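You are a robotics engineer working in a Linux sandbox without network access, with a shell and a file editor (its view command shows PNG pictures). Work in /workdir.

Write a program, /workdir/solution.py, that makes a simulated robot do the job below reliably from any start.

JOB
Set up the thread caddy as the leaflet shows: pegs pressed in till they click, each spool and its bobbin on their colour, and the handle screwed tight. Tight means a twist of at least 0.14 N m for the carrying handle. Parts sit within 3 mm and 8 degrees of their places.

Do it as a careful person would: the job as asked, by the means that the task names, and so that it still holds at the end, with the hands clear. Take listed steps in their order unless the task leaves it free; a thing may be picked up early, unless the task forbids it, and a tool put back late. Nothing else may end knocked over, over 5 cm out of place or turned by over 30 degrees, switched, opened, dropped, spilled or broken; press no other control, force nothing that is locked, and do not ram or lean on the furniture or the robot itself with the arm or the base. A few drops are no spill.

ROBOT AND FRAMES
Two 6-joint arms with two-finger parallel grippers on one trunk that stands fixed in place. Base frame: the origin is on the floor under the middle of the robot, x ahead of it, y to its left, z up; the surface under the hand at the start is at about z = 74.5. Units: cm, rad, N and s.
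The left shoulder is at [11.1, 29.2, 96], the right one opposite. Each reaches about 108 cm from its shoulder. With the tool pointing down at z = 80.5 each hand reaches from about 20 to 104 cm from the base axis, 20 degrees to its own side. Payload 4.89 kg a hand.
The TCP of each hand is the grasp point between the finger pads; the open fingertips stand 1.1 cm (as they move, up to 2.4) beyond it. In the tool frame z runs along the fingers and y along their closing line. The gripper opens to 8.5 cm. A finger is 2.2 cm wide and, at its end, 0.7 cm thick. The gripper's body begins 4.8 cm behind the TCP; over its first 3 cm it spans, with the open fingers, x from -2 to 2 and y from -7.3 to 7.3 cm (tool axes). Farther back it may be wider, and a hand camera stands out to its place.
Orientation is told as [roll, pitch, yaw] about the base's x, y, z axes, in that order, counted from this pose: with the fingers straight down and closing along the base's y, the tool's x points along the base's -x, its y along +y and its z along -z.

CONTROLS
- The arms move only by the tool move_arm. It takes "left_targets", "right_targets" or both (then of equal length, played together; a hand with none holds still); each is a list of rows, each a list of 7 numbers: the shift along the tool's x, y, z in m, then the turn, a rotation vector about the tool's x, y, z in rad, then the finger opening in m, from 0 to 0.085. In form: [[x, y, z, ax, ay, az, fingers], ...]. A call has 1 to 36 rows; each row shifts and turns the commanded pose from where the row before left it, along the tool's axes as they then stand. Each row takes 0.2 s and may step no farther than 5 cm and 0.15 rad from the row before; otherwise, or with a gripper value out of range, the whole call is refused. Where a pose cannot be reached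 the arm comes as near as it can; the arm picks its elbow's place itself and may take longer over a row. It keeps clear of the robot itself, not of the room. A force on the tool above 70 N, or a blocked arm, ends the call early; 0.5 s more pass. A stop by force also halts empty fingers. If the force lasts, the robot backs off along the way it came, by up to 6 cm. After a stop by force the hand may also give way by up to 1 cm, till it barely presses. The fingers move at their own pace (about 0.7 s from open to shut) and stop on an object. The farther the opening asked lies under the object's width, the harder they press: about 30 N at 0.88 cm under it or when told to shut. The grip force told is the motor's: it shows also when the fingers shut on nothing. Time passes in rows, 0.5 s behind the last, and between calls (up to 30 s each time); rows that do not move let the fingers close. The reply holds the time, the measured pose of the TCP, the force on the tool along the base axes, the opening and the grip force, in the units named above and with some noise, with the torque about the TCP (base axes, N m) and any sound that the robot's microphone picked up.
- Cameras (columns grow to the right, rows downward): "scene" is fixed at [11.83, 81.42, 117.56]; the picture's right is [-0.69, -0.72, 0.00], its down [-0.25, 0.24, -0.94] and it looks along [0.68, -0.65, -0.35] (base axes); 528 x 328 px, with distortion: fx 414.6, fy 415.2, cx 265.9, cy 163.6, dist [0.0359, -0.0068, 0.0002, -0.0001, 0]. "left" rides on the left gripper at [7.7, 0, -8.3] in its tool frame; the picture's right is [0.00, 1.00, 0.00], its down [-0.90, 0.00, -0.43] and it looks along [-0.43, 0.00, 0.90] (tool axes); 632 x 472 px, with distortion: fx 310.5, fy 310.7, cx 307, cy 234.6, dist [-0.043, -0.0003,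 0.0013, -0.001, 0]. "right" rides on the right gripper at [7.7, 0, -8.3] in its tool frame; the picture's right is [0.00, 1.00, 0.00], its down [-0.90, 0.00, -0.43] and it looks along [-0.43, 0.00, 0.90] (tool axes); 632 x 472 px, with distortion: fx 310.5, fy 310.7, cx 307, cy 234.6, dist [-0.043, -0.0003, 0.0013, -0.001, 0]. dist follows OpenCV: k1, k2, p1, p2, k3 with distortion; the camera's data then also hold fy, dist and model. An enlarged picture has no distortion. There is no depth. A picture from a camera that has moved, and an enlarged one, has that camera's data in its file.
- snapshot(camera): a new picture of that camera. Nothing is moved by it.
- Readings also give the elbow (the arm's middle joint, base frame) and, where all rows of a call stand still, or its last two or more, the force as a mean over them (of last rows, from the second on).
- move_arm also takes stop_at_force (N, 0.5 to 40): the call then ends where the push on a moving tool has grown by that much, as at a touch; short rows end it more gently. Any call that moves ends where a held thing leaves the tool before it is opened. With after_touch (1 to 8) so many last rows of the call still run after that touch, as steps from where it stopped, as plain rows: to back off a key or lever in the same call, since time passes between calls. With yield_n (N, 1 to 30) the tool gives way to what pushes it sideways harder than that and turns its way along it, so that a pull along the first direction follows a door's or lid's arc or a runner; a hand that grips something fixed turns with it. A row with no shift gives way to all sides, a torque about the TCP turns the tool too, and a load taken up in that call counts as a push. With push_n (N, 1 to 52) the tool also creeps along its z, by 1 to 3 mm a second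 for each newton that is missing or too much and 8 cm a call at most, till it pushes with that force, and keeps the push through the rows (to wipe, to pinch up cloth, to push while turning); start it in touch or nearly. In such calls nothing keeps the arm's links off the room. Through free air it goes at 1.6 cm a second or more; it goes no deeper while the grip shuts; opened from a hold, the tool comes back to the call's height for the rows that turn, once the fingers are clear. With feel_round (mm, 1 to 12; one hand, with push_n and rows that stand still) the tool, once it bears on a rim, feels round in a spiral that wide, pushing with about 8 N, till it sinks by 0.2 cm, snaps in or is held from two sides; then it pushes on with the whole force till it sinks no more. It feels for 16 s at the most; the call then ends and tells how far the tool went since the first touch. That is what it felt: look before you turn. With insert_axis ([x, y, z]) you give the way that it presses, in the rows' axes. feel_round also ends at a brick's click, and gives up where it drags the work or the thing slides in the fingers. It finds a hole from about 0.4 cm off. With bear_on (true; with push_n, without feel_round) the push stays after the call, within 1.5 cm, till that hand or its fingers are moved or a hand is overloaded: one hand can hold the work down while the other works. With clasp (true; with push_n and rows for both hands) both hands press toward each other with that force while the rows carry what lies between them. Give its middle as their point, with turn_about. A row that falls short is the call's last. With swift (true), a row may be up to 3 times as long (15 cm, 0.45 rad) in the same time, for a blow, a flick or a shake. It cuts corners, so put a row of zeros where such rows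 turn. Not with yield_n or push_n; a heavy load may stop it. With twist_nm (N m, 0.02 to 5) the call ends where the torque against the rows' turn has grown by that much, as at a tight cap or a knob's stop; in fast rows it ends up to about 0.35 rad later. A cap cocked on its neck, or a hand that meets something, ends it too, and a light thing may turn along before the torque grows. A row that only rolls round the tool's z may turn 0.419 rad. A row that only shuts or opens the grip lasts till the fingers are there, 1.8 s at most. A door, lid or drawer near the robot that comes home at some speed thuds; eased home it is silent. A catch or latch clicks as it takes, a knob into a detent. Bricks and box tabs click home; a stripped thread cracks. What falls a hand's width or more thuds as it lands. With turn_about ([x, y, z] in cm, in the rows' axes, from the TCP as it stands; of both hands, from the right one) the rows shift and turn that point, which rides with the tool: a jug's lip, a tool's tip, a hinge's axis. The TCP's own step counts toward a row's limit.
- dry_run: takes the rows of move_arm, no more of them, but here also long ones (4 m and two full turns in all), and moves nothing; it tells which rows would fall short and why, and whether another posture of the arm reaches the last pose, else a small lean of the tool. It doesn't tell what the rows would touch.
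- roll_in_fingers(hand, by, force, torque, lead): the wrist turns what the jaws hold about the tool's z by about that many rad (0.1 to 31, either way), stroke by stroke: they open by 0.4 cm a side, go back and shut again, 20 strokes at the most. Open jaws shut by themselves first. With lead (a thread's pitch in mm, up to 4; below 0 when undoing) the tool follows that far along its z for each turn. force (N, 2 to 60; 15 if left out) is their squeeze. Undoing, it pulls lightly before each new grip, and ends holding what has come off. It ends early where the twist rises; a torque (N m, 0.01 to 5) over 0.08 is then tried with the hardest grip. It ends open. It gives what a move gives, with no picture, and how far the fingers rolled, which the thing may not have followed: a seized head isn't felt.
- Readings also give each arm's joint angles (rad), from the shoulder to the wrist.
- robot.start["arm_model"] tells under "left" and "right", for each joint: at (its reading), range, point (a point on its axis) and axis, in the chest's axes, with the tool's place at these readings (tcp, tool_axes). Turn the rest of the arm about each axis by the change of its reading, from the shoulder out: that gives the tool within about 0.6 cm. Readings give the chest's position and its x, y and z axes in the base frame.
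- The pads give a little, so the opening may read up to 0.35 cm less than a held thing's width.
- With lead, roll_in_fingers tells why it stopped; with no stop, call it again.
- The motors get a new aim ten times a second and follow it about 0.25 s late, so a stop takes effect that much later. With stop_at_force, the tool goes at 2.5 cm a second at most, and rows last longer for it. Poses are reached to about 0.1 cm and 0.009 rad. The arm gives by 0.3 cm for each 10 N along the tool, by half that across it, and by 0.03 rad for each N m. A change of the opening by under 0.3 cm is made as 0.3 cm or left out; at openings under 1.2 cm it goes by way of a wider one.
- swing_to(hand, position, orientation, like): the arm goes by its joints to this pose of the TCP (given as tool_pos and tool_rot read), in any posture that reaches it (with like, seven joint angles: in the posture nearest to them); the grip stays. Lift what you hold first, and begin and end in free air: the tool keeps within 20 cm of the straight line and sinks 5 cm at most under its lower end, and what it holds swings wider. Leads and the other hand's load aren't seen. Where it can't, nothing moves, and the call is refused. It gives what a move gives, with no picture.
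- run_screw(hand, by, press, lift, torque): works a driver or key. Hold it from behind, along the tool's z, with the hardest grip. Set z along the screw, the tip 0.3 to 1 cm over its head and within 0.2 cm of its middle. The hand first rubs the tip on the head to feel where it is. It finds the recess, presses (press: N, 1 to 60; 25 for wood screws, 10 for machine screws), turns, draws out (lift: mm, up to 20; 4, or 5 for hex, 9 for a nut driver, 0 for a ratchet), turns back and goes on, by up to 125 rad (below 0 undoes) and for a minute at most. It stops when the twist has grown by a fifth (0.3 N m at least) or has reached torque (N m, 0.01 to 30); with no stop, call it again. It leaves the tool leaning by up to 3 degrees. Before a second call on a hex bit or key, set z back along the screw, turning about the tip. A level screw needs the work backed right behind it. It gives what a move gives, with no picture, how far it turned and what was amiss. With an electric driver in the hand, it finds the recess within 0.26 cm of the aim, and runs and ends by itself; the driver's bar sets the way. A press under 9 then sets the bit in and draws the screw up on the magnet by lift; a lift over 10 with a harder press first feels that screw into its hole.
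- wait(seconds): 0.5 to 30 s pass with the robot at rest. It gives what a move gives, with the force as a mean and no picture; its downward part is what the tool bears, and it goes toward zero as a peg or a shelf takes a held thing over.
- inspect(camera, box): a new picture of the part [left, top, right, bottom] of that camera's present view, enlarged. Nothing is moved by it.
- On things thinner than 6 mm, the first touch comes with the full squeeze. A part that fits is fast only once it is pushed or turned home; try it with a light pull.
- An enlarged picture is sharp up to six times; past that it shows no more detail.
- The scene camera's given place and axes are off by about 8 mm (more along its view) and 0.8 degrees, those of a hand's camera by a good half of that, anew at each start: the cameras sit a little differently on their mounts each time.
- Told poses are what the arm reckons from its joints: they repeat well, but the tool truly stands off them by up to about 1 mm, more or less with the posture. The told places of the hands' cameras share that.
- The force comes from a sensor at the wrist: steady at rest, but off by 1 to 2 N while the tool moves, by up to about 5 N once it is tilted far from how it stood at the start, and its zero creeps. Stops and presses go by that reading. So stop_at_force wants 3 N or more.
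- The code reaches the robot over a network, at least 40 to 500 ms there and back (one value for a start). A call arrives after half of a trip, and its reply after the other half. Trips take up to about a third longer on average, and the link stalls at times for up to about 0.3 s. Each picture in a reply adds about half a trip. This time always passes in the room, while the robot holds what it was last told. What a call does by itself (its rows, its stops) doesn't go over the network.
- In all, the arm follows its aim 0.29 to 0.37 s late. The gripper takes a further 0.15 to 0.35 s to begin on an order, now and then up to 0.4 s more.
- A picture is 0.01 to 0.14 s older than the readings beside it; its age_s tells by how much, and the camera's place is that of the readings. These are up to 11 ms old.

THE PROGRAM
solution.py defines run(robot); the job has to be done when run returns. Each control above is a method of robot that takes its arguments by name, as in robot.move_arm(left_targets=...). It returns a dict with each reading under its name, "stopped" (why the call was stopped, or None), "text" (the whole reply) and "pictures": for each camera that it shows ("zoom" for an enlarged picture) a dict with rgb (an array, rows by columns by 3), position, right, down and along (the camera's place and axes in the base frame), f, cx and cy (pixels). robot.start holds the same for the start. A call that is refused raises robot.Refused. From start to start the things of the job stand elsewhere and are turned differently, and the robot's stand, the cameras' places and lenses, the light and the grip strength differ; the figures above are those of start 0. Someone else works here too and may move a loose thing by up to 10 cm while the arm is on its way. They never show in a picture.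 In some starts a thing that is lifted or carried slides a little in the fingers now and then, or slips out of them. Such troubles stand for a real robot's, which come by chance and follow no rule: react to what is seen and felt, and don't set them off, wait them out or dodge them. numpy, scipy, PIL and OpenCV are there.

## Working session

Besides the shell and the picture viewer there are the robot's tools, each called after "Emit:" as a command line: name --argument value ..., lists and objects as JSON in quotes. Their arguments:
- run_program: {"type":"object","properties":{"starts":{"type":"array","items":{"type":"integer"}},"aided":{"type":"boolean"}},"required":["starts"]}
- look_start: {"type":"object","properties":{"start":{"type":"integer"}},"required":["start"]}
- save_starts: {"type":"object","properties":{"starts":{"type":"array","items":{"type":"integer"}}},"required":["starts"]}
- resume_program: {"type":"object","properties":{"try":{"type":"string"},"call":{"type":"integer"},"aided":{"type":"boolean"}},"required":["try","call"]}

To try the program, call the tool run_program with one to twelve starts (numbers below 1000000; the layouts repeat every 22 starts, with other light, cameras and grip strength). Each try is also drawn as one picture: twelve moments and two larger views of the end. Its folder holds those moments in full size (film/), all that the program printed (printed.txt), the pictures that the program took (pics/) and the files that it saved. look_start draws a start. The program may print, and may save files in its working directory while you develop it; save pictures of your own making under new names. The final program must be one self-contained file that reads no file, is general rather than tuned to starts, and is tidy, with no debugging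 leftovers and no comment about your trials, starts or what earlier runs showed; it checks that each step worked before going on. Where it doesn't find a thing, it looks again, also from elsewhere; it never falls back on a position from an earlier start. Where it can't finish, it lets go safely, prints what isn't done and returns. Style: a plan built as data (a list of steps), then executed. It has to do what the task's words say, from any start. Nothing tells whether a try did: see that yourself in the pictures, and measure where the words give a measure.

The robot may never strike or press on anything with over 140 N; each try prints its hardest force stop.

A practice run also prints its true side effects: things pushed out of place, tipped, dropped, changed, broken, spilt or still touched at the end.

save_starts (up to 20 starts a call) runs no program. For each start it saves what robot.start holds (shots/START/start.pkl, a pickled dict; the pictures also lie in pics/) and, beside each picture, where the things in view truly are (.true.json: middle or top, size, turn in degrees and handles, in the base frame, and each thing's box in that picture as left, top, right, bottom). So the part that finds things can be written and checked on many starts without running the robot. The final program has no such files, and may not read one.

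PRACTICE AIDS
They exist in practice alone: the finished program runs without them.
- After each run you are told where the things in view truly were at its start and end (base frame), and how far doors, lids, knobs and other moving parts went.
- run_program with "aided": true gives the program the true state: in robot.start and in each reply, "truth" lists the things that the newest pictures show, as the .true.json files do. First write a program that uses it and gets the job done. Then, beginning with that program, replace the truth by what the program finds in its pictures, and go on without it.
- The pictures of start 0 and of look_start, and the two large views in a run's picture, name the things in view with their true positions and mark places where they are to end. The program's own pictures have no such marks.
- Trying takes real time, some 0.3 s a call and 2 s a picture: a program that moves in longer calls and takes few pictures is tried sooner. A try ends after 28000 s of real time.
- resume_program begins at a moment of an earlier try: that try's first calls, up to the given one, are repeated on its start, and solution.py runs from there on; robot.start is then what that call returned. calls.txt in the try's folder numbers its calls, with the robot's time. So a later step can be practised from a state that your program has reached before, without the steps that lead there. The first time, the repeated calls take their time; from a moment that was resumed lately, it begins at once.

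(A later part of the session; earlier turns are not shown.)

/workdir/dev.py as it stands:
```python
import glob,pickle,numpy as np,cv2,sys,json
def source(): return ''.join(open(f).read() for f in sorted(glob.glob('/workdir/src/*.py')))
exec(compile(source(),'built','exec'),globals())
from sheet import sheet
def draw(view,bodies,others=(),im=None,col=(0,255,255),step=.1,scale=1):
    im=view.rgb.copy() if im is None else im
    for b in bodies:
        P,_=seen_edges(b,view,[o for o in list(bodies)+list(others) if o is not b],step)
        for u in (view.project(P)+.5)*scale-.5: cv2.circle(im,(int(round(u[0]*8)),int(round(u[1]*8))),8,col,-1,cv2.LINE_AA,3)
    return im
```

```bash
cd /workdir && cat src/h_worker.py
```

```text
# ---------------------------------------------------------------- doing the work

TRIES = 7
STILL = [np.zeros(6)] * 6
# The handle's thread, and the twists in N m that are aimed at and put up with; the job asks for 0.14.
PITCH, TWIST_AIM, TWIST_LEAST = 0.11, 0.23, 0.17


class Worker:
    """Carries out the steps with whichever arm suits, while the other one waits at its park."""

    def __init__(self, robot, steps):
        self.robot, self.steps = robot, steps
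        self.arms = [Arm(robot, side) for side in ("left", "right")]
        self.arm, self.scene = self.arms[0], None
        self.surveyed_for = None

    # Getting about

    def ready_arms(self):
        return sorted(self.arms, key=lambda arm: arm is not self.arm)

    def use(self, arm):
        if arm is not self.arm:
            self.park()
            self.arm = arm

    def park(self):
        self.travel(self.arm.park)

    def go(self, *goals, **options):
        """A move that has to end at its goal."""
        arm = self.arm
        reply = arm.move(*goals, **options)
        if not reply["stopped"] and np.linalg.norm(arm.pose.place - goals[-1].place) > 0.3:
            reply = arm.move(goals[-1], **options)
        if reply["stopped"] or np.linalg.norm(arm.pose.place - goals[-1].place) > 0.8:
            arm.play(STILL)
            raise Trouble(f"a move fell short ({reply['stopped']})")

    def travel(self, goal, carried=None):
        """Goes up, over and down to the goal, no higher than it takes to keep the hand and a sliding load clear."""
        arm, start = self.arm, self.arm.pose
        relief = self.scene.relief(but=carried) if self.scene and self.scene.ground else None
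        gap, slack = (arm.gap, arm.slack()) if arm.load else (max(arm.gap, arm.opening), 0)

        def clear(pose):
            points = [arm.bulk(pose, gap)] + ([arm.held(pose).points(0.5) - slack * Z] if arm.load else [])
            return relief.depth(np.concatenate(points), 1.2) < -0.9 if relief else pose.place[2] > 99

        for level in np.arange(min(start.place[2], goal.place[2]), 116, 1.5):
            ends = [pose.shifted(max(level - pose.place[2], 0) * Z) for pose in (start, goal)]
            way = [arm.drawn_in(pose) for pose in ends[:1] + arm.between(*ends, 3.8, 0.13)]
            if all(clear(pose) for pose in way[::-1]):
                return self.go(*way, goal)
        raise Trouble("no clear way for the arm")

    def lower(self, goal, force=5, pace=0.5):
        """Goes to the goal gently. Tells whether it got there without touching anything."""
        stopped = self.arm.move(goal, pace=pace, stop_at_force=force)["stopped"]
        if stopped and self.arm.load:
            self.arm.play(STILL[:3])
        return not stopped

    def push(self, force, **options):
        """Presses straight down. Gives the reply."""
        return self.arm.play(STILL, push_n=force, insert_axis=(-Z @ self.arm.pose.axes).tolist(), **options)

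    def rise(self, height=RISE):
        self.go(self.arm.drawn_in(self.arm.pose.shifted(height * Z)), pace=2)

    # Seeing

    def find_caddy(self):
        """A first, rough place of the caddy, from the start's pictures or from above the table."""
        seen = None
        for arm in self.arms:
            picture = self.robot.start["pictures"][arm.side]
            seen = seen or spot_caddy(View(picture, blockers=[arm.hand()], white=guess_white(picture["rgb"])))
        for self.arm in self.arms:
            self.park()
        for (x, y), arm in zip(((62, 0), (62, 15), (62, -15), (52, 0), (70, -8), (70, 8), (52, -25), (52, 25)),
                               itertools.cycle(self.arms[::-1])):
            if seen:
                break
            self.use(arm)
            self.travel(Pose(np.array([x, y, 108.0]), TOOL_DOWN))
            view = arm.picture()
            view.white = guess_white(view.rgb)
            seen = spot_caddy(view)
        if not seen:
            raise Trouble("the caddy is not to be seen")
        self.scene = Scene(self.steps, seen)

    def calibrate(self, arm):
        """Learns how an arm's camera sits and what its white is, from views of the caddy."""
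        self.use(arm)
        for distance in (15, 17, 20):
            caddy = self.scene.caddy
            target = caddy.to_base([-4, 3 * arm.sign, 3])
            heading = arm.posture(Pose(target, TOOL_DOWN))[3]
            for lean in np.arange(0.05, 0.9, 0.05):
                axes = tool_axes(heading, lean)
                middle = Pose(target - distance * axes[:, 2], axes)
                if arm.reaches(middle, 3):
                    break
            poses = [Pose(middle.place, axes @ turn(roll * Z)) for roll in (1.3, 0, -1.3)]
            poses.append(Pose(middle.place + caddy.axes @ [-5, 9 * arm.sign, 5], tool_axes(caddy.yaw, lean)))
            self.travel(Pose(np.r_[(middle.place - 6 * caddy.axes[:, 0])[:2], 101], poses[0].axes))
            arm.mount, views = np.zeros(6), []
            for pose in poses:
                self.go(pose)
                views.append(arm.picture())
            arm.white = np.median([guess_white(view.rgb) for view in views], 0)
            for view in views:
                view.white = arm.white
            sightings = [(view, seen) for view, seen in zip(views, map(spot_caddy, views)) if seen]
            if len(sightings) >= 3:
                arm.mount, self.scene.caddy, error = solve_mount(sightings)
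                if error < 0.08:
                    return
        raise Trouble(f"the {arm.side} camera can't be set by the caddy")

    def scan(self, swivel=0.0):
        """Pictures of the whole table, each place from two sides, by both arms in turn."""
        frame, views = self.scene.ground.frame if self.scene.ground else self.scene.caddy, []
        for arm in self.ready_arms():
            self.use(arm)
            arm.opening = WIDE_OPEN
            for x, y, aside in ((0, 14, 36), (-18, 14, 36), (-18, 40, 14), (0, 40, 14)):
                target = frame.to_base([x, y * arm.sign, 0])
                poses = [arm.aimed_at(target, frame.yaw + swivel * arm.sign, slant, 40, 0.21) for slant in np.arange(0.45, 1, 0.05)]
                pose = next((pose for pose in poses if arm.reaches(pose)), None)
                if pose:
                    self.travel(pose)
                    views += [arm.picture(target, 40), arm.picture(frame.to_base([x, aside * arm.sign, 0]), 40)]
        return views

    def survey(self, needed):
        """Looks over the table, from other sides too while a needed part doesn't show."""
        scene, views = self.scene, []
        for swivel in (0.0, -0.9, 0.7):
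            views += self.scan(swivel)
            scene.ground = scene.ground or map_ground(scene.caddy, views)
            self.refit_caddy(sorted(views, key=lambda view: -view.frames(scene.caddy.points(0.5)).mean())[:3], [])
            scene.rack = find_rack(scene.caddy, views, scene.ground) or scene.rack
            if not any(step in needed for step in scene.read(views)):
                break

    def look(self, step, first=True):
        """Fixes a part's place from two near views, and checks its neighbours in them."""
        scene, arm = self.scene, self.arm
        body, others, views = scene.loose[step], scene.bodies(but=step), []
        for pose, width in zip(viewpoints(arm, body, others, scene.relief()), (28, 16)):
            self.travel(pose)
            views.append(arm.picture(body.middle, width))
        body, sureness = find_near(body, views, others, scene.footing())
        if sureness < SURE - 0.1:
            anew = find_part(step.kind, step.thread, views, scene.fixtures(), scene.parts(but=step), scene.footing())
            body, sureness = max((body, sureness), anew, key=lambda found: found[1])
        if sureness < SEEN:
            raise Lost("it is not where it was")
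        moved, scene.loose[step] = np.linalg.norm(body.middle - scene.loose[step].middle), body
        if moved > 2 and first:
            return self.look(step, False)
        for other, seen in scene.loose.items() if self.surveyed_for is not step else ():
            around = scene.bodies(but=other)
            seeing = [view for view in views if view.shows(thinned(seen.points(0.5), 40), around).mean() > 0.8]
            if other is not step and seeing and find_near(seen, seeing, around, scene.footing())[1] < 0.35:
                raise Lost(f"the {other.name} is not where it was")
        return views

    def still_there(self, step, body):
        """Checks in a picture that a part is where the hand is about to take it."""
        view, others = self.arm.picture(body.middle, 14), self.scene.bodies(but=step)
        seen, _ = fit(body, [view], others, (0.1, 0.1, 0.05, 0.02, 0.02, 0.02), narrowing(0.2))
        if evidence(seen, [view], others) < 0.3:
            raise Lost("it has been moved")

    def refit_caddy(self, views, others):
        seated = [self.scene.seated(step) for step in self.scene.done]
        caddy, support = find_caddy_near(self.scene.caddy, views, others + seated)
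        if support < 0.35:
            raise Lost("the caddy is not where it was")
        self.scene.caddy = caddy

    def refit_load(self, step, floor):
        """Checks in a picture how the hand holds its load, which hangs free above this level. Gives the picture."""
        arm, held = self.arm, self.arm.held()
        view = arm.picture(held.to_base([0, 0, step.kind.shape.height / 4]), 18)
        slack = np.clip(held.points(0.5)[:, 2].min() - floor, 0, arm.slack())
        body, support = find_held(held, view, self.scene.bodies(but=step), arm.jaws(), slack)
        if support < 0.3:
            raise Lost("it is not in the fingers as it should be")
        arm.take(body)
        return view

    # Handling

    def fetch(self, step):
        """Plans a part's next move on fresh pictures, and picks it up for that."""
        scene = self.scene
        transfer = plan_transfer(scene, step, self.ready_arms(), self.arms)
        for arm in sorted(self.arms, key=lambda arm: arm is not (transfer.arm if transfer else self.arm)):
            self.use(arm)
            self.look(step)
            transfer = plan_transfer(scene, step, [arm], self.arms)
            if transfer:
                break
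        else:
            raise Trouble("there is no way to take it")
        body, hold = transfer.pick.body, transfer.hold
        arm.opening = transfer.pick.opening
        self.travel(hold.on(body).shifted(RISE * Z))
        self.still_there(step, body)
        if not self.lower(hold.on(body)) and arm.pose.place[2] > hold.on(body).place[2] + 0.15:
            raise Lost("the fingers met something on their way")
        self.still_there(step, body)
        arm.set_fingers(hold.width - 0.9)
        if not -0.45 < arm.gap - hold.width < 0.35:
            arm.set_fingers(transfer.pick.opening)
            raise Lost("the fingers did not get it")
        arm.take(body.moved(-((body.middle - arm.pose.place) @ arm.pose.axes[:, 1]) * arm.pose.axes[:, 1]))
        self.rise()
        return transfer

    def let_go(self, step, opening):
        self.scene.loose[step], self.arm.load = self.arm.held(), None
        self.arm.set_fingers(opening)
        self.rise(max(self.scene.loose[step].points(0.5)[:, 2].max() + 3 - self.arm.pose.place[2], RISE))

    def set_down(self, step, transfer):
        """Puts the load on a free spot."""
        arm, target = self.arm, transfer.put.body
        self.travel(arm.drawn_in(transfer.hold.on(target).shifted((1 + arm.slack()) * Z)), step)
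        self.refit_load(step, MAT_Z)
        goal = arm.pose_to_put(target)
        if self.lower(goal.shifted(0.8 * Z)):
            self.lower(goal.shifted(-0.6 * Z), 3.5, 0.12)
        self.let_go(step, transfer.put.opening)

    def put_aside(self, step):
        """Lowers the load onto the mat just as it is held, and lets go."""
        arm, relief = self.arm, self.scene.relief(but=step)
        opening = 2 * step.kind.shape.radius + 2
        for spot in free_spots(relief, [arm.pose.place], 15):
            low = Pose(spot, arm.pose.axes)
            low = low.shifted((relief.depth(arm.bulk(low, opening), 0.6) + 0.2) * Z)
            high = low.shifted((step.kind.shape.size + 1) * Z)
            if low.place[2] < MAT_Z + 4 and arm.reaches(low) and arm.reaches(high):
                self.travel(high, step)
                self.lower(low, 3.5, 0.2)
                break
        self.let_go(step, opening)

    def line_up(self, step):
        """The pose that puts the load on its seat, from a picture of both."""
        view = self.refit_load(step, self.scene.seated(step, step.kind.entry).place[2])
        self.refit_caddy([view], [self.arm.held()])
        return self.arm.pose_to_put(self.scene.seated(step, step.proud))

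    def seat(self, step, transfer):
        """Lowers the load onto its seat. Where it lands on the rim it feels its way in, or looks and tries again."""
        arm, planned = self.arm, transfer.hold.on(transfer.put.body)
        entry = step.kind.entry - step.proud
        self.travel(arm.drawn_in(planned.shifted((entry + 1 + arm.slack()) * Z)), step)
        goal = self.line_up(step)
        if not self.lower(goal.shifted((entry + 1) * Z)):
            self.rise(1.5)

        def short():
            return arm.pose.place[2] - goal.place[2]

        for width in (2, 3, 5, 5):
            goal = self.line_up(step)
            if self.lower(goal.shifted((entry + 0.4) * Z), 4, 0.25):
                self.lower(goal.shifted((min(planned.place[2] - goal.place[2], 0) - 0.5) * Z), 7, 0.12)
            if 0.3 < short() < entry + 0.3:
                self.push(10, feel_round=width)
            if -0.35 < short() < entry - min(0.55, 0.6 * entry):
                if short() > 0.3:
                    self.lower(arm.pose.shifted(-(short() + 0.3) * Z), 8, 0.12)
                return
            slid = short() - np.clip(short(), 0, entry)
            if abs(slid) > 0.3:
                arm.take(arm.held().moved(-slid * Z))
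            self.rise(entry + 1 - np.clip(short(), 0, entry))
        raise Trouble("it does not go onto its seat")

    def over(self, step, holds):
        """Turns to the arm that can have the first of these holds on a seated part. Gives the pose for that."""
        around = self.scene.relief(but=step)
        for hold, arm in itertools.product(holds, self.ready_arms()):
            reach = best_reach(arm, hold, spun(self.scene.seated(step)), around, COSTLIEST)
            if reach:
                self.use(arm)
                return hold.on(reach.body)
        raise Trouble("it is out of reach")

    def press(self, step):
        """Presses a peg home with the shut fingertips."""
        scene = self.scene
        top = PEG.height * Z
        pushes = [Hold(top - fingertip(0) * tool_axes(0, lean)[:, 2], tool_axes(0, lean), lean, 0, 0) for lean in 0.08 * np.arange(7)]
        goal, arm = self.over(step, pushes), self.arm
        arm.opening = 0
        self.travel(goal.shifted(3 * Z))
        arm.set_fingers(0)
        self.lower(goal.shifted(-0.3 * Z), 5, 0.25)
        clicked = any("snap" in self.push(force)["text"] for force in (20, 32, 42, 52))
        proud = arm.pose.place[2] - goal.place[2]
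        self.rise(4)
        if not clicked and abs(proud) > 0.2:
            raise Trouble("it does not click in")

    def return_to(self, step):
        """Sets the open fingers round the knob of a handle that is on its stud."""
        goal = self.over(step, [hold for hold in holds(step.kind) if turns_true(hold)])
        self.arm.opening = 2 * step.kind.shape.radius + 1.5
        self.travel(goal.shifted(RISE * Z))
        if not self.lower(goal.shifted(step.proud * Z)):
            raise Lost("the fingers met something on their way")

    def screw(self, step):
        """Runs the handle, which the fingers are at, down its stud until it binds, and tightens it."""
        arm, scene = self.arm, self.scene
        scene.loose[step], arm.load = scene.seated(step, step.proud), None
        square = Pose(np.r_[scene.seated(step).place[:2], arm.pose.place[2]], tool_axes(arm.pose.yaw, 0))
        for turns in range(1, 9):
            reply = arm.read(self.robot.roll_in_fingers(hand=arm.side, by=2 * np.pi, torque=0.12, lead=10 * PITCH))
            arm.opening = arm.gap
            self.go(square.shifted(-min(turns * PITCH, step.proud) * Z))
            if reply["stopped"] and self.tighten():
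                return
        raise Trouble("it does not come tight")

    def tighten(self):
        """Turns on bit by bit with the hardest grip. Tells whether the twist, as a mean of readings, shows it tight."""
        arm, start, opening = self.arm, self.arm.pose, self.arm.opening
        free = np.mean([arm.play(STILL[:2])[f"{arm.side}_moment"][2] for _ in range(3)])
        arm.set_fingers(0)
        twists, best = [], 0.0
        while len(twists) < 30 and best < TWIST_AIM:
            arm.play([np.r_[0, 0, 0, 0.02 * Z]] + STILL[:3])
            twists.append(arm.moment[2] - free)
            best = max(best, sum(twists[-5:]) / 5)
        arm.set_fingers(opening)
        self.go(start)
        return best > TWIST_LEAST

    def seen_seated(self, step, views):
        """A part as the pictures show it at its seat, or None if they don't."""
        others = self.scene.bodies(but=step)
        body, _ = fit(self.scene.seated(step), views, others, (0.1, 0.1, 0.1, 0.02, 0.02, 0.001), narrowing(0.2))
        return body if evidence(body, views, others) >= SEEN else None

    def confirm(self, step):
        """Checks by eye that a part has stayed on its seat, and notes the step as done."""
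        scene = self.scene
        body = self.seen_seated(step, [self.arm.picture(scene.seated(step).middle, 16)])
        if not (body and scene.is_home(step, body)):
            self.look(step)
            if not scene.is_home(step, scene.loose[step]):
                raise Trouble("it does not sit right")
        del scene.loose[step]
        scene.done.append(step)

    def review(self):
        """Looks over the whole caddy, and reopens each step whose part doesn't show on its seat."""
        scene, arm, views = self.scene, self.arm, []
        for pose in viewpoints(arm, scene.caddy, scene.parts(), scene.relief()):
            self.travel(pose)
            views.append(arm.picture(scene.caddy.middle, 40))
        self.refit_caddy(views, [])
        for step in [step for step in scene.done if step.finish != "press"]:
            body = self.seen_seated(step, views)
            if not (body and scene.is_home(step, body)):
                scene.done.remove(step)
                scene.loose[step] = scene.seated(step)

    def bring(self, step):
        """Brings a part onto its seat, by way of free spots where need be. Gives the opening that lets it go there."""
        for _ in range(4):
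            transfer = self.fetch(step)
            if transfer.to_seat:
                self.seat(step, transfer)
                return transfer.put.opening
            self.set_down(step, transfer)
        raise Trouble("it does not come any nearer to its seat")

    def attempt(self, step):
        """Seats a step's part, unless it is there already, and makes it fast."""
        scene = self.scene
        if step not in scene.loose:
            raise Lost("it is not to be seen")
        height = scene.on_seat(step, scene.loose[step])
        there = height is not None and (height < 0.25 or step.finish)
        if step.finish == "screw":
            if there:
                self.return_to(step)
            else:
                self.bring(step)
            self.screw(step)
            self.rise()
        elif not there:
            self.let_go(step, self.bring(step))
        if step.finish == "press":
            self.press(step)
        self.confirm(step)

    def withdraw(self, step):
        """Gets the hand empty and up off the table."""
        if self.arm.load:
            self.put_aside(step)
        elif self.arm.pose.place[2] < MAT_Z + 16:
            self.rise(MAT_Z + 17 - self.arm.pose.place[2])

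    def do(self, step):
        """Carries out a step. After a mishap it looks the table over and goes on from what it finds."""
        for tried in range(TRIES):
            try:
                if tried:
                    self.withdraw(step)
                    self.survey([step])
                    self.surveyed_for = step
                return self.attempt(step)
            except (Trouble, self.robot.Refused) as trouble:
                print(f"The {step.name}: {trouble}.")
        self.withdraw(step)
        raise Trouble(f"gave up on the {step.name}")

    def prepare(self):
        self.find_caddy()
        for arm in self.arms[::-1]:
            self.calibrate(arm)
        self.survey(self.steps)

    def undone(self):
        return [step for step in self.steps if not (self.scene and step in self.scene.done)]
```

```bash
cd /workdir && cat x_log.py build.py ed.py case.py tp.py; cat tf.py
```

```text
# dev-only instrumentation
import pickle, time, traceback, sys
np.set_printoptions(precision=2, suppress=True, linewidth=170)
_L = dict(n=0, truth={}, w=None, step=None, t0=time.time(), views=[], fits=[], clock=0)
_log = open('log.txt', 'w')
def L(*a): print(f"{_L['clock']:.0f}s", *a, file=_log, flush=True)
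def _dump(v): 
    d = {k: x for k, x in v.__dict__.items() if k not in ('of_interest', 'blockers')}; d['rgb'] = cv2.imencode('.jpg', v.rgb, [1, 97])[1]; return d
class _R:
    def __init__(s, r): s.r = r; s.start = r.start; s.Refused = r.Refused
    def __getattr__(s, name):
        f = getattr(s.r, name)
        def g(**k):
            t0 = time.time(); rep = f(**k); T = _L.setdefault('T', {}); T[name[:4]] = T.get(name[:4], 0) + time.time() - t0; _L['n'] += 1; _L['clock'] = rep.get('clock', _L['clock'])
            for t in rep.get('truth') or []: _L['truth'][t['name']] = t
            if name not in ('inspect', 'snapshot'):
                extra = [l for l in rep['text'].splitlines() if not l.startswith(('left', 'right', 'chest', 'clock', 'stopped'))]
                opts = {a[:6]: b for a, b in k.items() if 'targets' not in a and a != 'insert_axis'}
                st = rep['stopped'] or ''
                if 'force on the tool changed' in st: st = 'TOUCH'
                if st or extra or set(opts) - {'stop_a'}:
                    sd = _L['w'].arm.side
                    L('   call', _L['n'], name[:4], opts, 'z', rep[sd + '_tool_pos'][2], 'F', np.array(rep[sd + '_ft_force']).round(1), 'Mz', rep[sd + '_moment'][2], 'gap', rep[sd + '_finger_gap'], st[:150], ' / '.join(extra)[:300])
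            return rep
        return g
def _err(step, body):
    c = [t for n, t in _L['truth'].items() if step.kind.name.split()[0] in n and step.thread in n]
    if not c: return ''
    m = body.to_base([0, 0, body.shape.height / 2]); t = min(c, key=lambda t: np.linalg.norm(m - t['centre']))
    if step.kind.name == 'peg' and np.linalg.norm((m - t['centre'])[:2]) > 2: return ''
    return f"err{m - t['centre']} tilt {np.degrees(tilt_of(head_up(body).axis)):.1f}/{t.get('tilt')}"
def _wrap(cls, name, before=None, after=None):
    f = getattr(cls, name)
    def g(s, *a, **k):
        b = before(s, *a, **k) if before else None
        try: r = f(s, *a, **k)
        except Trouble as e:
            if not hasattr(e, 'told'):
                e.told = 1; L('TROUBLE in', name, 'call', _L['n'], e)
                if _L['views']: _shot('trouble', _L['views'][-1], [x for x in [_L['w'].arm.load and _L['w'].arm.held(), _L['w'].scene and _L['w'].scene.loose.get(_L['step'])] if x])
            raise
        if after: after(s, r, b, *a, **k)
        return r
    setattr(cls, name, g)
def _pic(s, v, b, *a, **k):
    v.tag = _L['n']; v.hand = (s.pose.place, s.pose.axes, s.gap); _L['views'].append(v)
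    if len(_L['views']) > 50: _L['views'][-51] = None
_wrap(Arm, 'picture', None, _pic)
def _shot(name, view, bodies):
    im = view.rgb.copy()
    for b in bodies:
        P, _ = seen_edges(b, view, [o for o in bodies if o is not b], .15)
        for u in view.project(P): cv2.circle(im, (int(round(u[0] * 8)), int(round(u[1] * 8))), 6, (0, 255, 255), -1, cv2.LINE_AA, 3)
    cv2.imwrite(f"{view.tag:04d}_{name}.jpg", im[..., ::-1])
def _b(b): return None if b is None else ([k for k, x in globals().items() if x is b.shape][0], b.place, b.axes, b.colour)
def _case(name, views, body, others, **more):
    pickle.dump(dict(views=[_dump(v) for v in views], body=_b(body), others=[_b(o) for o in others], truth=dict(_L['truth']), step=_L['step'] and PLAN.index(_L['step']), **more), open(f"{views[-1].tag:04d}_{name}.pkl", 'wb'))
def _state(s):
    c = s.scene
    return dict(n=_L['n'], caddy=_b(c.caddy), rack=_b(c.rack), heights=cv2.imencode('.png', np.round((c.ground.heights - TABLE_Z) * 100).astype(np.uint16))[1], limits=c.ground.limits, frame=_b(c.ground.frame), loose={PLAN.index(k): _b(x) for k, x in c.loose.items()}, done=[PLAN.index(k) for k in c.done], arm=s.arm.side,
                arms=[dict(mount=a.mount, white=a.white, opening=a.opening, pose=(a.pose.place, a.pose.axes), gap=a.gap) for a in s.arms])
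def _do(s, step, *a):
    _L['step'] = step; L('==', step.name, f"call {_L['n']} real {time.time() - _L['t0']:.0f}"); pickle.dump(_state(s), open(f"state{PLAN.index(step):02d}.pkl", 'wb'))
_wrap(Worker, 'do', _do)
_wrap(Worker, 'calibrate', None, lambda s, r, b, arm: L('mount', arm.side, arm.mount.round(3), s.scene.caddy.place))
def _surv(s, r, b, *a):
    def bad(st):
        if st not in s.scene.loose: return 'MISSING'
        e = _err(st, s.scene.loose[st]); return e if e and np.abs(np.array(e[4:e.index(']')].split(), float)).max() > .3 else ''
    L('survey', len(_L['views']) - b, 'pics', ' | '.join(f"{st.name} {bad(st)}" for st in s.steps if st not in s.scene.done and bad(st)))
    _case('survey', _L['views'][b:], s.scene.caddy, s.scene.bodies()[1:], state=_state(s))
_wrap(Worker, 'survey', lambda s, *a: len(_L['views']), _surv)
def _look(s, r, b, step, *a):
    body = s.scene.loose[step]; L(' look', s.arm.side[0], 'moved', body.middle - b.middle, _err(step, body), f"e {evidence(body, r, s.scene.bodies(but=step)):.2f}")
    for v in r: _shot('look', v, [body])
    _case('look', r, body, s.scene.bodies(but=step), state=_state(s))
_wrap(Worker, 'look', lambda s, step, *a: s.scene.loose[step], _look)
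def _there(s, r, b, step, body):
    v, o = _L['views'][-1], s.scene.bodies(but=step); seen, _ = fit(body, [v], o, (0.1, 0.1, 0.05, 0.02, 0.02, 0.02), narrowing(0.2)); L(f' there e {evidence(seen, [v], o):.2f}', seen.middle - body.middle); _case('there', [v], body, o)
_wrap(Worker, 'still_there', None, _there)
def _fetch(s, t, b, step, *a):
    p = t.hold.on(t.pick.body); q = t.hold.on(t.put.body)
    L(' fetched', f"{t.arm.side[0]}{'' if t.to_seat else '>up' if t.put.body.axis[2] > .9 else '>lie'}[{t.cost:.1f} h{t.hold.cost:.1f} p{t.pick.cost:.1f}/{tilt_of(-p.axes[:, 2]):.1f} q{t.put.cost:.1f}/{tilt_of(-q.axes[:, 2]):.1f}] lean {t.hold.lean:.2f} gap {s.arm.gap}")
_wrap(Worker, 'fetch', None, _fetch)
_find_held = find_held
def find_held(b, view, others, jaws, slack):
    frame = jaws.axes; _case('load', [view], b, others, frame=frame, slack=slack)
    h, sup = _find_held(b, view, others, jaws, slack)
    L(' load', view.tag, 'shift(tool)', (h.middle - b.middle) @ frame, 'turn', (np.cross(b.axis, h.axis) @ frame).round(3).tolist()[:2], f"sup {sup:.2f}", _err(_L['step'], h)); _shot('load', view, [h])
    return h, sup
_find_caddy_near = find_caddy_near
def find_caddy_near(b, views, others):
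    c, sup = _find_caddy_near(b, views, others); p = _L['step'].seat if _L['step'] else np.zeros(3)
    L(' caddy', c.to_base(p) - b.to_base(p), f"yaw {c.yaw - b.yaw:.3f} sup {sup:.2f}"); return c, sup
_wrap(Worker, 'seat', None, lambda s, r, b, step, t: L(' seated, off', s.arm.held().place - s.scene.seated(step).place))
def _conf(s, r, b, step):
    v = _L['views'][-1]; L(' done', _err(step, s.scene.seated(step))); _shot('done', v, [s.scene.seated(step)])
_wrap(Worker, 'confirm', None, _conf)
def _rev(s, r, b):
    L('review undone', [x.name for x in s.undone()]); _case('review', _L['views'][-2:], s.scene.caddy, [], state=_state(s))
    for v in _L['views'][-2:]: _shot('review', v, s.scene.parts())
_wrap(Worker, 'review', None, _rev)
for _n in ('travel', 'go', 'lower', 'refit_load', 'refit_caddy', 'press', 'screw', 'set_down', 'attempt', 'withdraw'): _wrap(Worker, _n)
_wrap(Worker, 'put_aside', lambda s, step: L(' put aside'))
_wrap(Worker, '__init__', lambda s, *a: _L.__setitem__('w', s))
_run = run
def run(robot):
    try: _run(_R(robot))
    except Exception:
        print(traceback.format_exc()[-300:] if not isinstance(sys.exc_info()[1], Trouble) else sys.exc_info()[1]); L(traceback.format_exc())
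    w = _L['w']; print('done', len(w.scene.done) if w.scene else None, f"real {time.time() - _L['t0']:.0f} cpu {time.process_time():.0f}"); import resource; L({k: round(x) for k, x in _L['T'].items()}, 'rss', resource.getrusage(0).ru_maxrss // 1024)
import sys,glob
s=''.join(open(f).read() for f in sorted(glob.glob('/workdir/src/*.py')))
for x in sys.argv[1:]: s+='\n\n'+open(x).read()
open('/workdir/solution.py','w').write(s); compile(s,'solution.py','exec'); print(len(s.splitlines()),'lines')
def sub(path, old, new):
    path='/workdir/src/'+path if not path.startswith('/') else path
    s=open(path).read(); assert s.count(old)==1, (path, old[:80], s.count(old)); open(path,'w').write(s.replace(old,new))
def func(path, name, new):
    """replace def name (at any indent) up to the next def/class/comment at the same or lower indent"""
    import re
    path='/workdir/src/'+path; L=open(path).read().split('\n')
    idx=[i for i,l in enumerate(L) if re.match(r'\s*def '+name+r'\(',l)]; assert len(idx)==1,(name,idx)
    i=idx[0]; ind=len(L[i])-len(L[i].lstrip()); j=i+1
    while j<len(L) and (not L[j].strip() or len(L[j])-len(L[j].lstrip())>ind): j+=1
    while not L[j-1].strip(): j-=1
    L[i:j]=new.strip('\n').split('\n') if new else []; open(path,'w').write('\n'.join(L))
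from sv import *
np.set_printoptions(precision=2,suppress=True,linewidth=200)
def mk(b): return None if b is None else Body(globals()[b[0]],b[1],b[2],b[3])
def case(path):
    D=pickle.load(open(glob.glob(path)[0],'rb')); V=[]
    for d in D['views']:
        v=View.__new__(View); v.__dict__.update(d); v.of_interest=True; v.rgb=cv2.imdecode(d['rgb'],1); v.blockers=[Body(hand_shape(v.hand[2]),v.hand[0],v.hand[1])]; V.append(v)
    D['views']=V; D['body']=mk(D['body']); D['others']=[mk(o) for o in D['others']]
    return D
class FakeRobot:
    start=pickle.load(open(sorted(glob.glob('/workdir/shots/*/start.pkl'))[0],'rb'))
def restore(S):
    """Worker from a saved state"""
    w=Worker(FakeRobot,PLAN); c=w.scene=Scene(PLAN,mk(S['caddy'])); c.rack=mk(S['rack'])
    c.ground=Relief(mk(S['frame']),(cv2.imdecode(S['heights'],-1)/100+TABLE_Z).astype(np.float32),S['limits'])
    c.loose={PLAN[k]:mk(b) for k,b in S['loose'].items()}; c.done=[PLAN[k] for k in S['done']]
    for a,d in zip(w.arms,S['arms']):
        a.mount,a.white,a.opening,a.pose,a.gap=d['mount'],d['white'],d['opening'],Pose(*d['pose']),d['gap']
        if a.side==S['arm']: w.arm=a
    return w
def state(run,k): return restore(pickle.load(open(glob.glob(f'runs/{run}/state{k:02d}.pkl')[0],'rb')))
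@functools.lru_cache(None)
def picfiles(run):
    ns=[int(l.split()[0]) for l in open(f'runs/{run}/calls.txt') if 'inspect' in l or 'snapshot' in l]
    return dict(zip(ns,sorted(glob.glob(f'runs/{run}/pics/*.png'),key=lambda f:int(f.split('/')[-1].split('_')[0]))[3:]))
def pic(run,n,arm,gap=0):
    f=picfiles(run)[n]; d=json.load(open(f[:-3]+'json')); d['rgb']=cv2.imread(f)[...,::-1].copy()
    v=View(d,arm.mount,[],arm.white); axes=v.told_axes@arm.camera_axes.T; v.blockers=[arm.hand(Pose(v.told_eye-axes@CAMERA_PLACE,axes),gap)]; v.tag=n
    return v
def parts(b,V,o):
    return f"sup {fit(b,V,o,[1e-4]*6,(0.05,))[1]:.2f} paint {paint_match(b,V,o).mean():.2f}"
def crop(v,b,others=(),size=300,outline=True,pad=1.3):
    u=v.project(b.points(.5)); c=(u.min(0)+u.max(0))/2; h=np.ptp(u,axis=0).max()/2*pad; s=size/2/h
    im=cv2.warpAffine(v.rgb,np.array([[s,0,size/2-s*c[0]],[0,s,size/2-s*c[1]]]),(size,size),flags=cv2.INTER_CUBIC)
    if outline:
        for p in (v.project(seen_edges(b,v,list(others),.2)[0])-c)*s+size/2: cv2.circle(im,(int(p[0]*8),int(p[1]*8)),8,(0,255,255),-1,cv2.LINE_AA,3)
    return im
from sv import *
import time,types,multiprocessing as mp
np.set_printoptions(precision=2,suppress=True,linewidth=200)
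exec(open('src/z_plan.py').read().split('def run')[0])
def world(s):
    W=pickle.load(open(f'data/world{s}.pkl','rb')); c=Body(CADDY,*W['caddy'])
    sc=Scene(PLAN,c); sc.ground=Relief(c,W['heights'],W['limits']); sc.rack=Body(RACK,*W['rack'])
    pegs=sorted([Body(PEG,p) for p,_ in W['pegs']],key=lambda b:-c.to_local(b.place)[1])
    for st in PLAN:
        if st.kind.name=='peg': sc.loose[st]=pegs.pop(0)
        elif (st.kind.name,st.thread) in W['found']: sc.loose[st]=Body(st.kind.shape,*W['found'][st.kind.name,st.thread],st.thread)
    rb=types.SimpleNamespace(start=W['start']); return sc,[Arm(rb,x) for x in('right','left')]
def desc(t):
    p=t.hold.on(t.pick.body); q=t.hold.on(t.put.body)
    return f"{t.arm.side[0]}{'' if t.to_seat else '>up' if t.put.body.axis[2]>.9 else '>lie'}[{t.cost:.1f} h{t.hold.cost:.1f} p{t.pick.cost:.1f}/{tilt_of(-p.axes[:,2]):.1f} q{t.put.cost:.1f}/{tilt_of(-q.axes[:,2]):.1f}]"
def one(s):
    sc,arms=world(s); out=[]; T=time.time(); costs=[]
    for st in PLAN:
        if st not in sc.loose: out.append('missing '+st.name); continue
        t0=time.time(); o=[]; worst=0
        for k in range(4):
            t=plan_transfer(sc,st,arms,arms)
            if t is None: o.append('!!NONE'); worst=99; break
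            o.append(desc(t)); worst=max(worst,t.cost)
            if t.to_seat: break
            sc.loose[st]=t.put.body
        costs.append(worst)
        if worst>2.5 or len(o)>1: out.append(f"{st.kind.name[:3]}{st.colour[:1]} "+' '.join(o)+f' {time.time()-t0:.0f}s')
        del sc.loose[st]; sc.done.append(st)
    return f"{s} {time.time()-T:.0f}s med {np.median(costs):.1f} "+' | '.join(out)
if __name__=='__main__':
    cv2.setNumThreads(1)
    with mp.Pool(2) as p:
        for r in p.imap(one,[int(a) for a in sys.argv[1:]] or range(22)): print(r,flush=True)
from cstat import *
import time,multiprocessing as mp
np.set_printoptions(precision=2,suppress=True,linewidth=200)
def one(s):
    S=load(s); t=time.time(); V=S['left_tiles']+S['right_tiles']; c=S['left_caddy']
    g=map_ground(c,V); rack=find_rack(c,V,g); g2=g.plus([c,rack]); g2.limits=g.limits; t1=time.time()-t
    pegs=[fit(Body(PEG,rack.to_base(h)),V,[rack],(.1,.1,.01,.02,.02,.02))[0] for h in RACK_HOLES]
    pe=[evidence(p,framing(V,p),[rack]) for p in pegs]
    TB={(k,b.colour):(b,tl) for k,b,tl in truth_bodies(S)}
    known=list(pegs); out=[]; found={}
    for k in KINDS.values():
        if k.name=='peg': continue
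        for col in (COLOURS if k.paint=='thread' else ['']):
            t0=time.time(); b,e=find_part(k,col,V,[c,rack],known,g2); dt=time.time()-t0
            tb=TB.get((k.name.split()[0],col)); nm=k.name[:3]+col[:1]
            if b is None: out.append(f'!{nm} none'); continue
            known.append(b); found[k.name,col]=(b.place,b.axes); tilt=np.degrees(np.arccos(abs(b.axis[2]) if k.reversible else b.axis[2]))
            d=np.linalg.norm(b.middle-tb[0].middle) if tb else 0; dtl=abs(tilt-min(tb[1],180-tb[1])) if tb else 0
            if d>.25 or dtl>4 or e<.66 or dt>8: out.append(f"{'!' if d>.4 or dtl>8 else ''}{nm} e{e:.2f} d{d:.2f} t{tilt:.0f}/{tb[1] if tb else ''} {dt:.0f}s")
    pickle.dump(dict(found=found,rack=(rack.place,rack.axes),pegs=[(p.place,p.axes) for p in pegs],heights=g.heights,limits=g.limits,caddy=(c.place,c.axes),start={k:v for k,v in S['start'].items()}),open(f'data/world{s}.pkl','wb'))
    return f"{s} {t1:.0f}/{time.time()-t:.0f}s rack{c.to_local(rack.place)[:2]} pegs{min(pe):.2f} "+' | '.join(out)
if __name__=='__main__':
    cv2.setNumThreads(1)
    with mp.Pool(2) as p:
        for r in p.imap(one,[int(a) for a in sys.argv[1:]] or range(22)): print(r,flush=True)
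```

```bash
cd /workdir; ls runs | tail -12; cat sv.py
```

```text
021_start21
021_start22
021_start3
021_start8
022_start22
022_start38
022_start42
022_start43
022_start45
022_start46
022_start47
022_start52
from dev import *
def load(s):
    D=pickle.load(open(f'/workdir/data/survey{s}.pkl','rb'))
    out={'truth':D['truth'],'start':D['start']}
    for side in('right','left'):
        d=D[side]
        for k in('cal','tiles'):
            L=[]
            for dd,p,R in d[k]:
                v=View.__new__(View); v.__dict__.update(dd); v.__dict__.pop('_smoothed',0); v.of_interest=True; v.blockers=[Body(hand_shape(8.5),p,R)]; v.remount(d['mount']); L.append(v)
            out[side+'_'+k]=L
        w=np.median([guess_white(v.rgb) for v in out[side+'_cal']],0)
        for v in out[side+'_cal']+out[side+'_tiles']: v.white=w
        out[side+'_caddy']=Body(CADDY,*d['caddy'])
    return out
def grid(ims,cols,w=None):
    if w: ims=[cv2.resize(i,(w,int(i.shape[0]*w/i.shape[1])),interpolation=cv2.INTER_AREA) for i in ims]
    ims=list(ims)+[np.zeros_like(ims[0])]*(-len(ims)%cols)
    return np.vstack([np.hstack(ims[i:i+cols]) for i in range(0,len(ims),cols)])
def save(im,name='v/s.png'): cv2.imwrite(name,np.ascontiguousarray(im[...,::-1]))
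if __name__=='__main__':
    S=load(int(sys.argv[1]))
    L,R=S['left_tiles'],S['right_tiles']
    save(grid([v.rgb for v in(L[3],L[0],R[0],R[3],L[2],L[1],R[1],R[2])],4,500))
```

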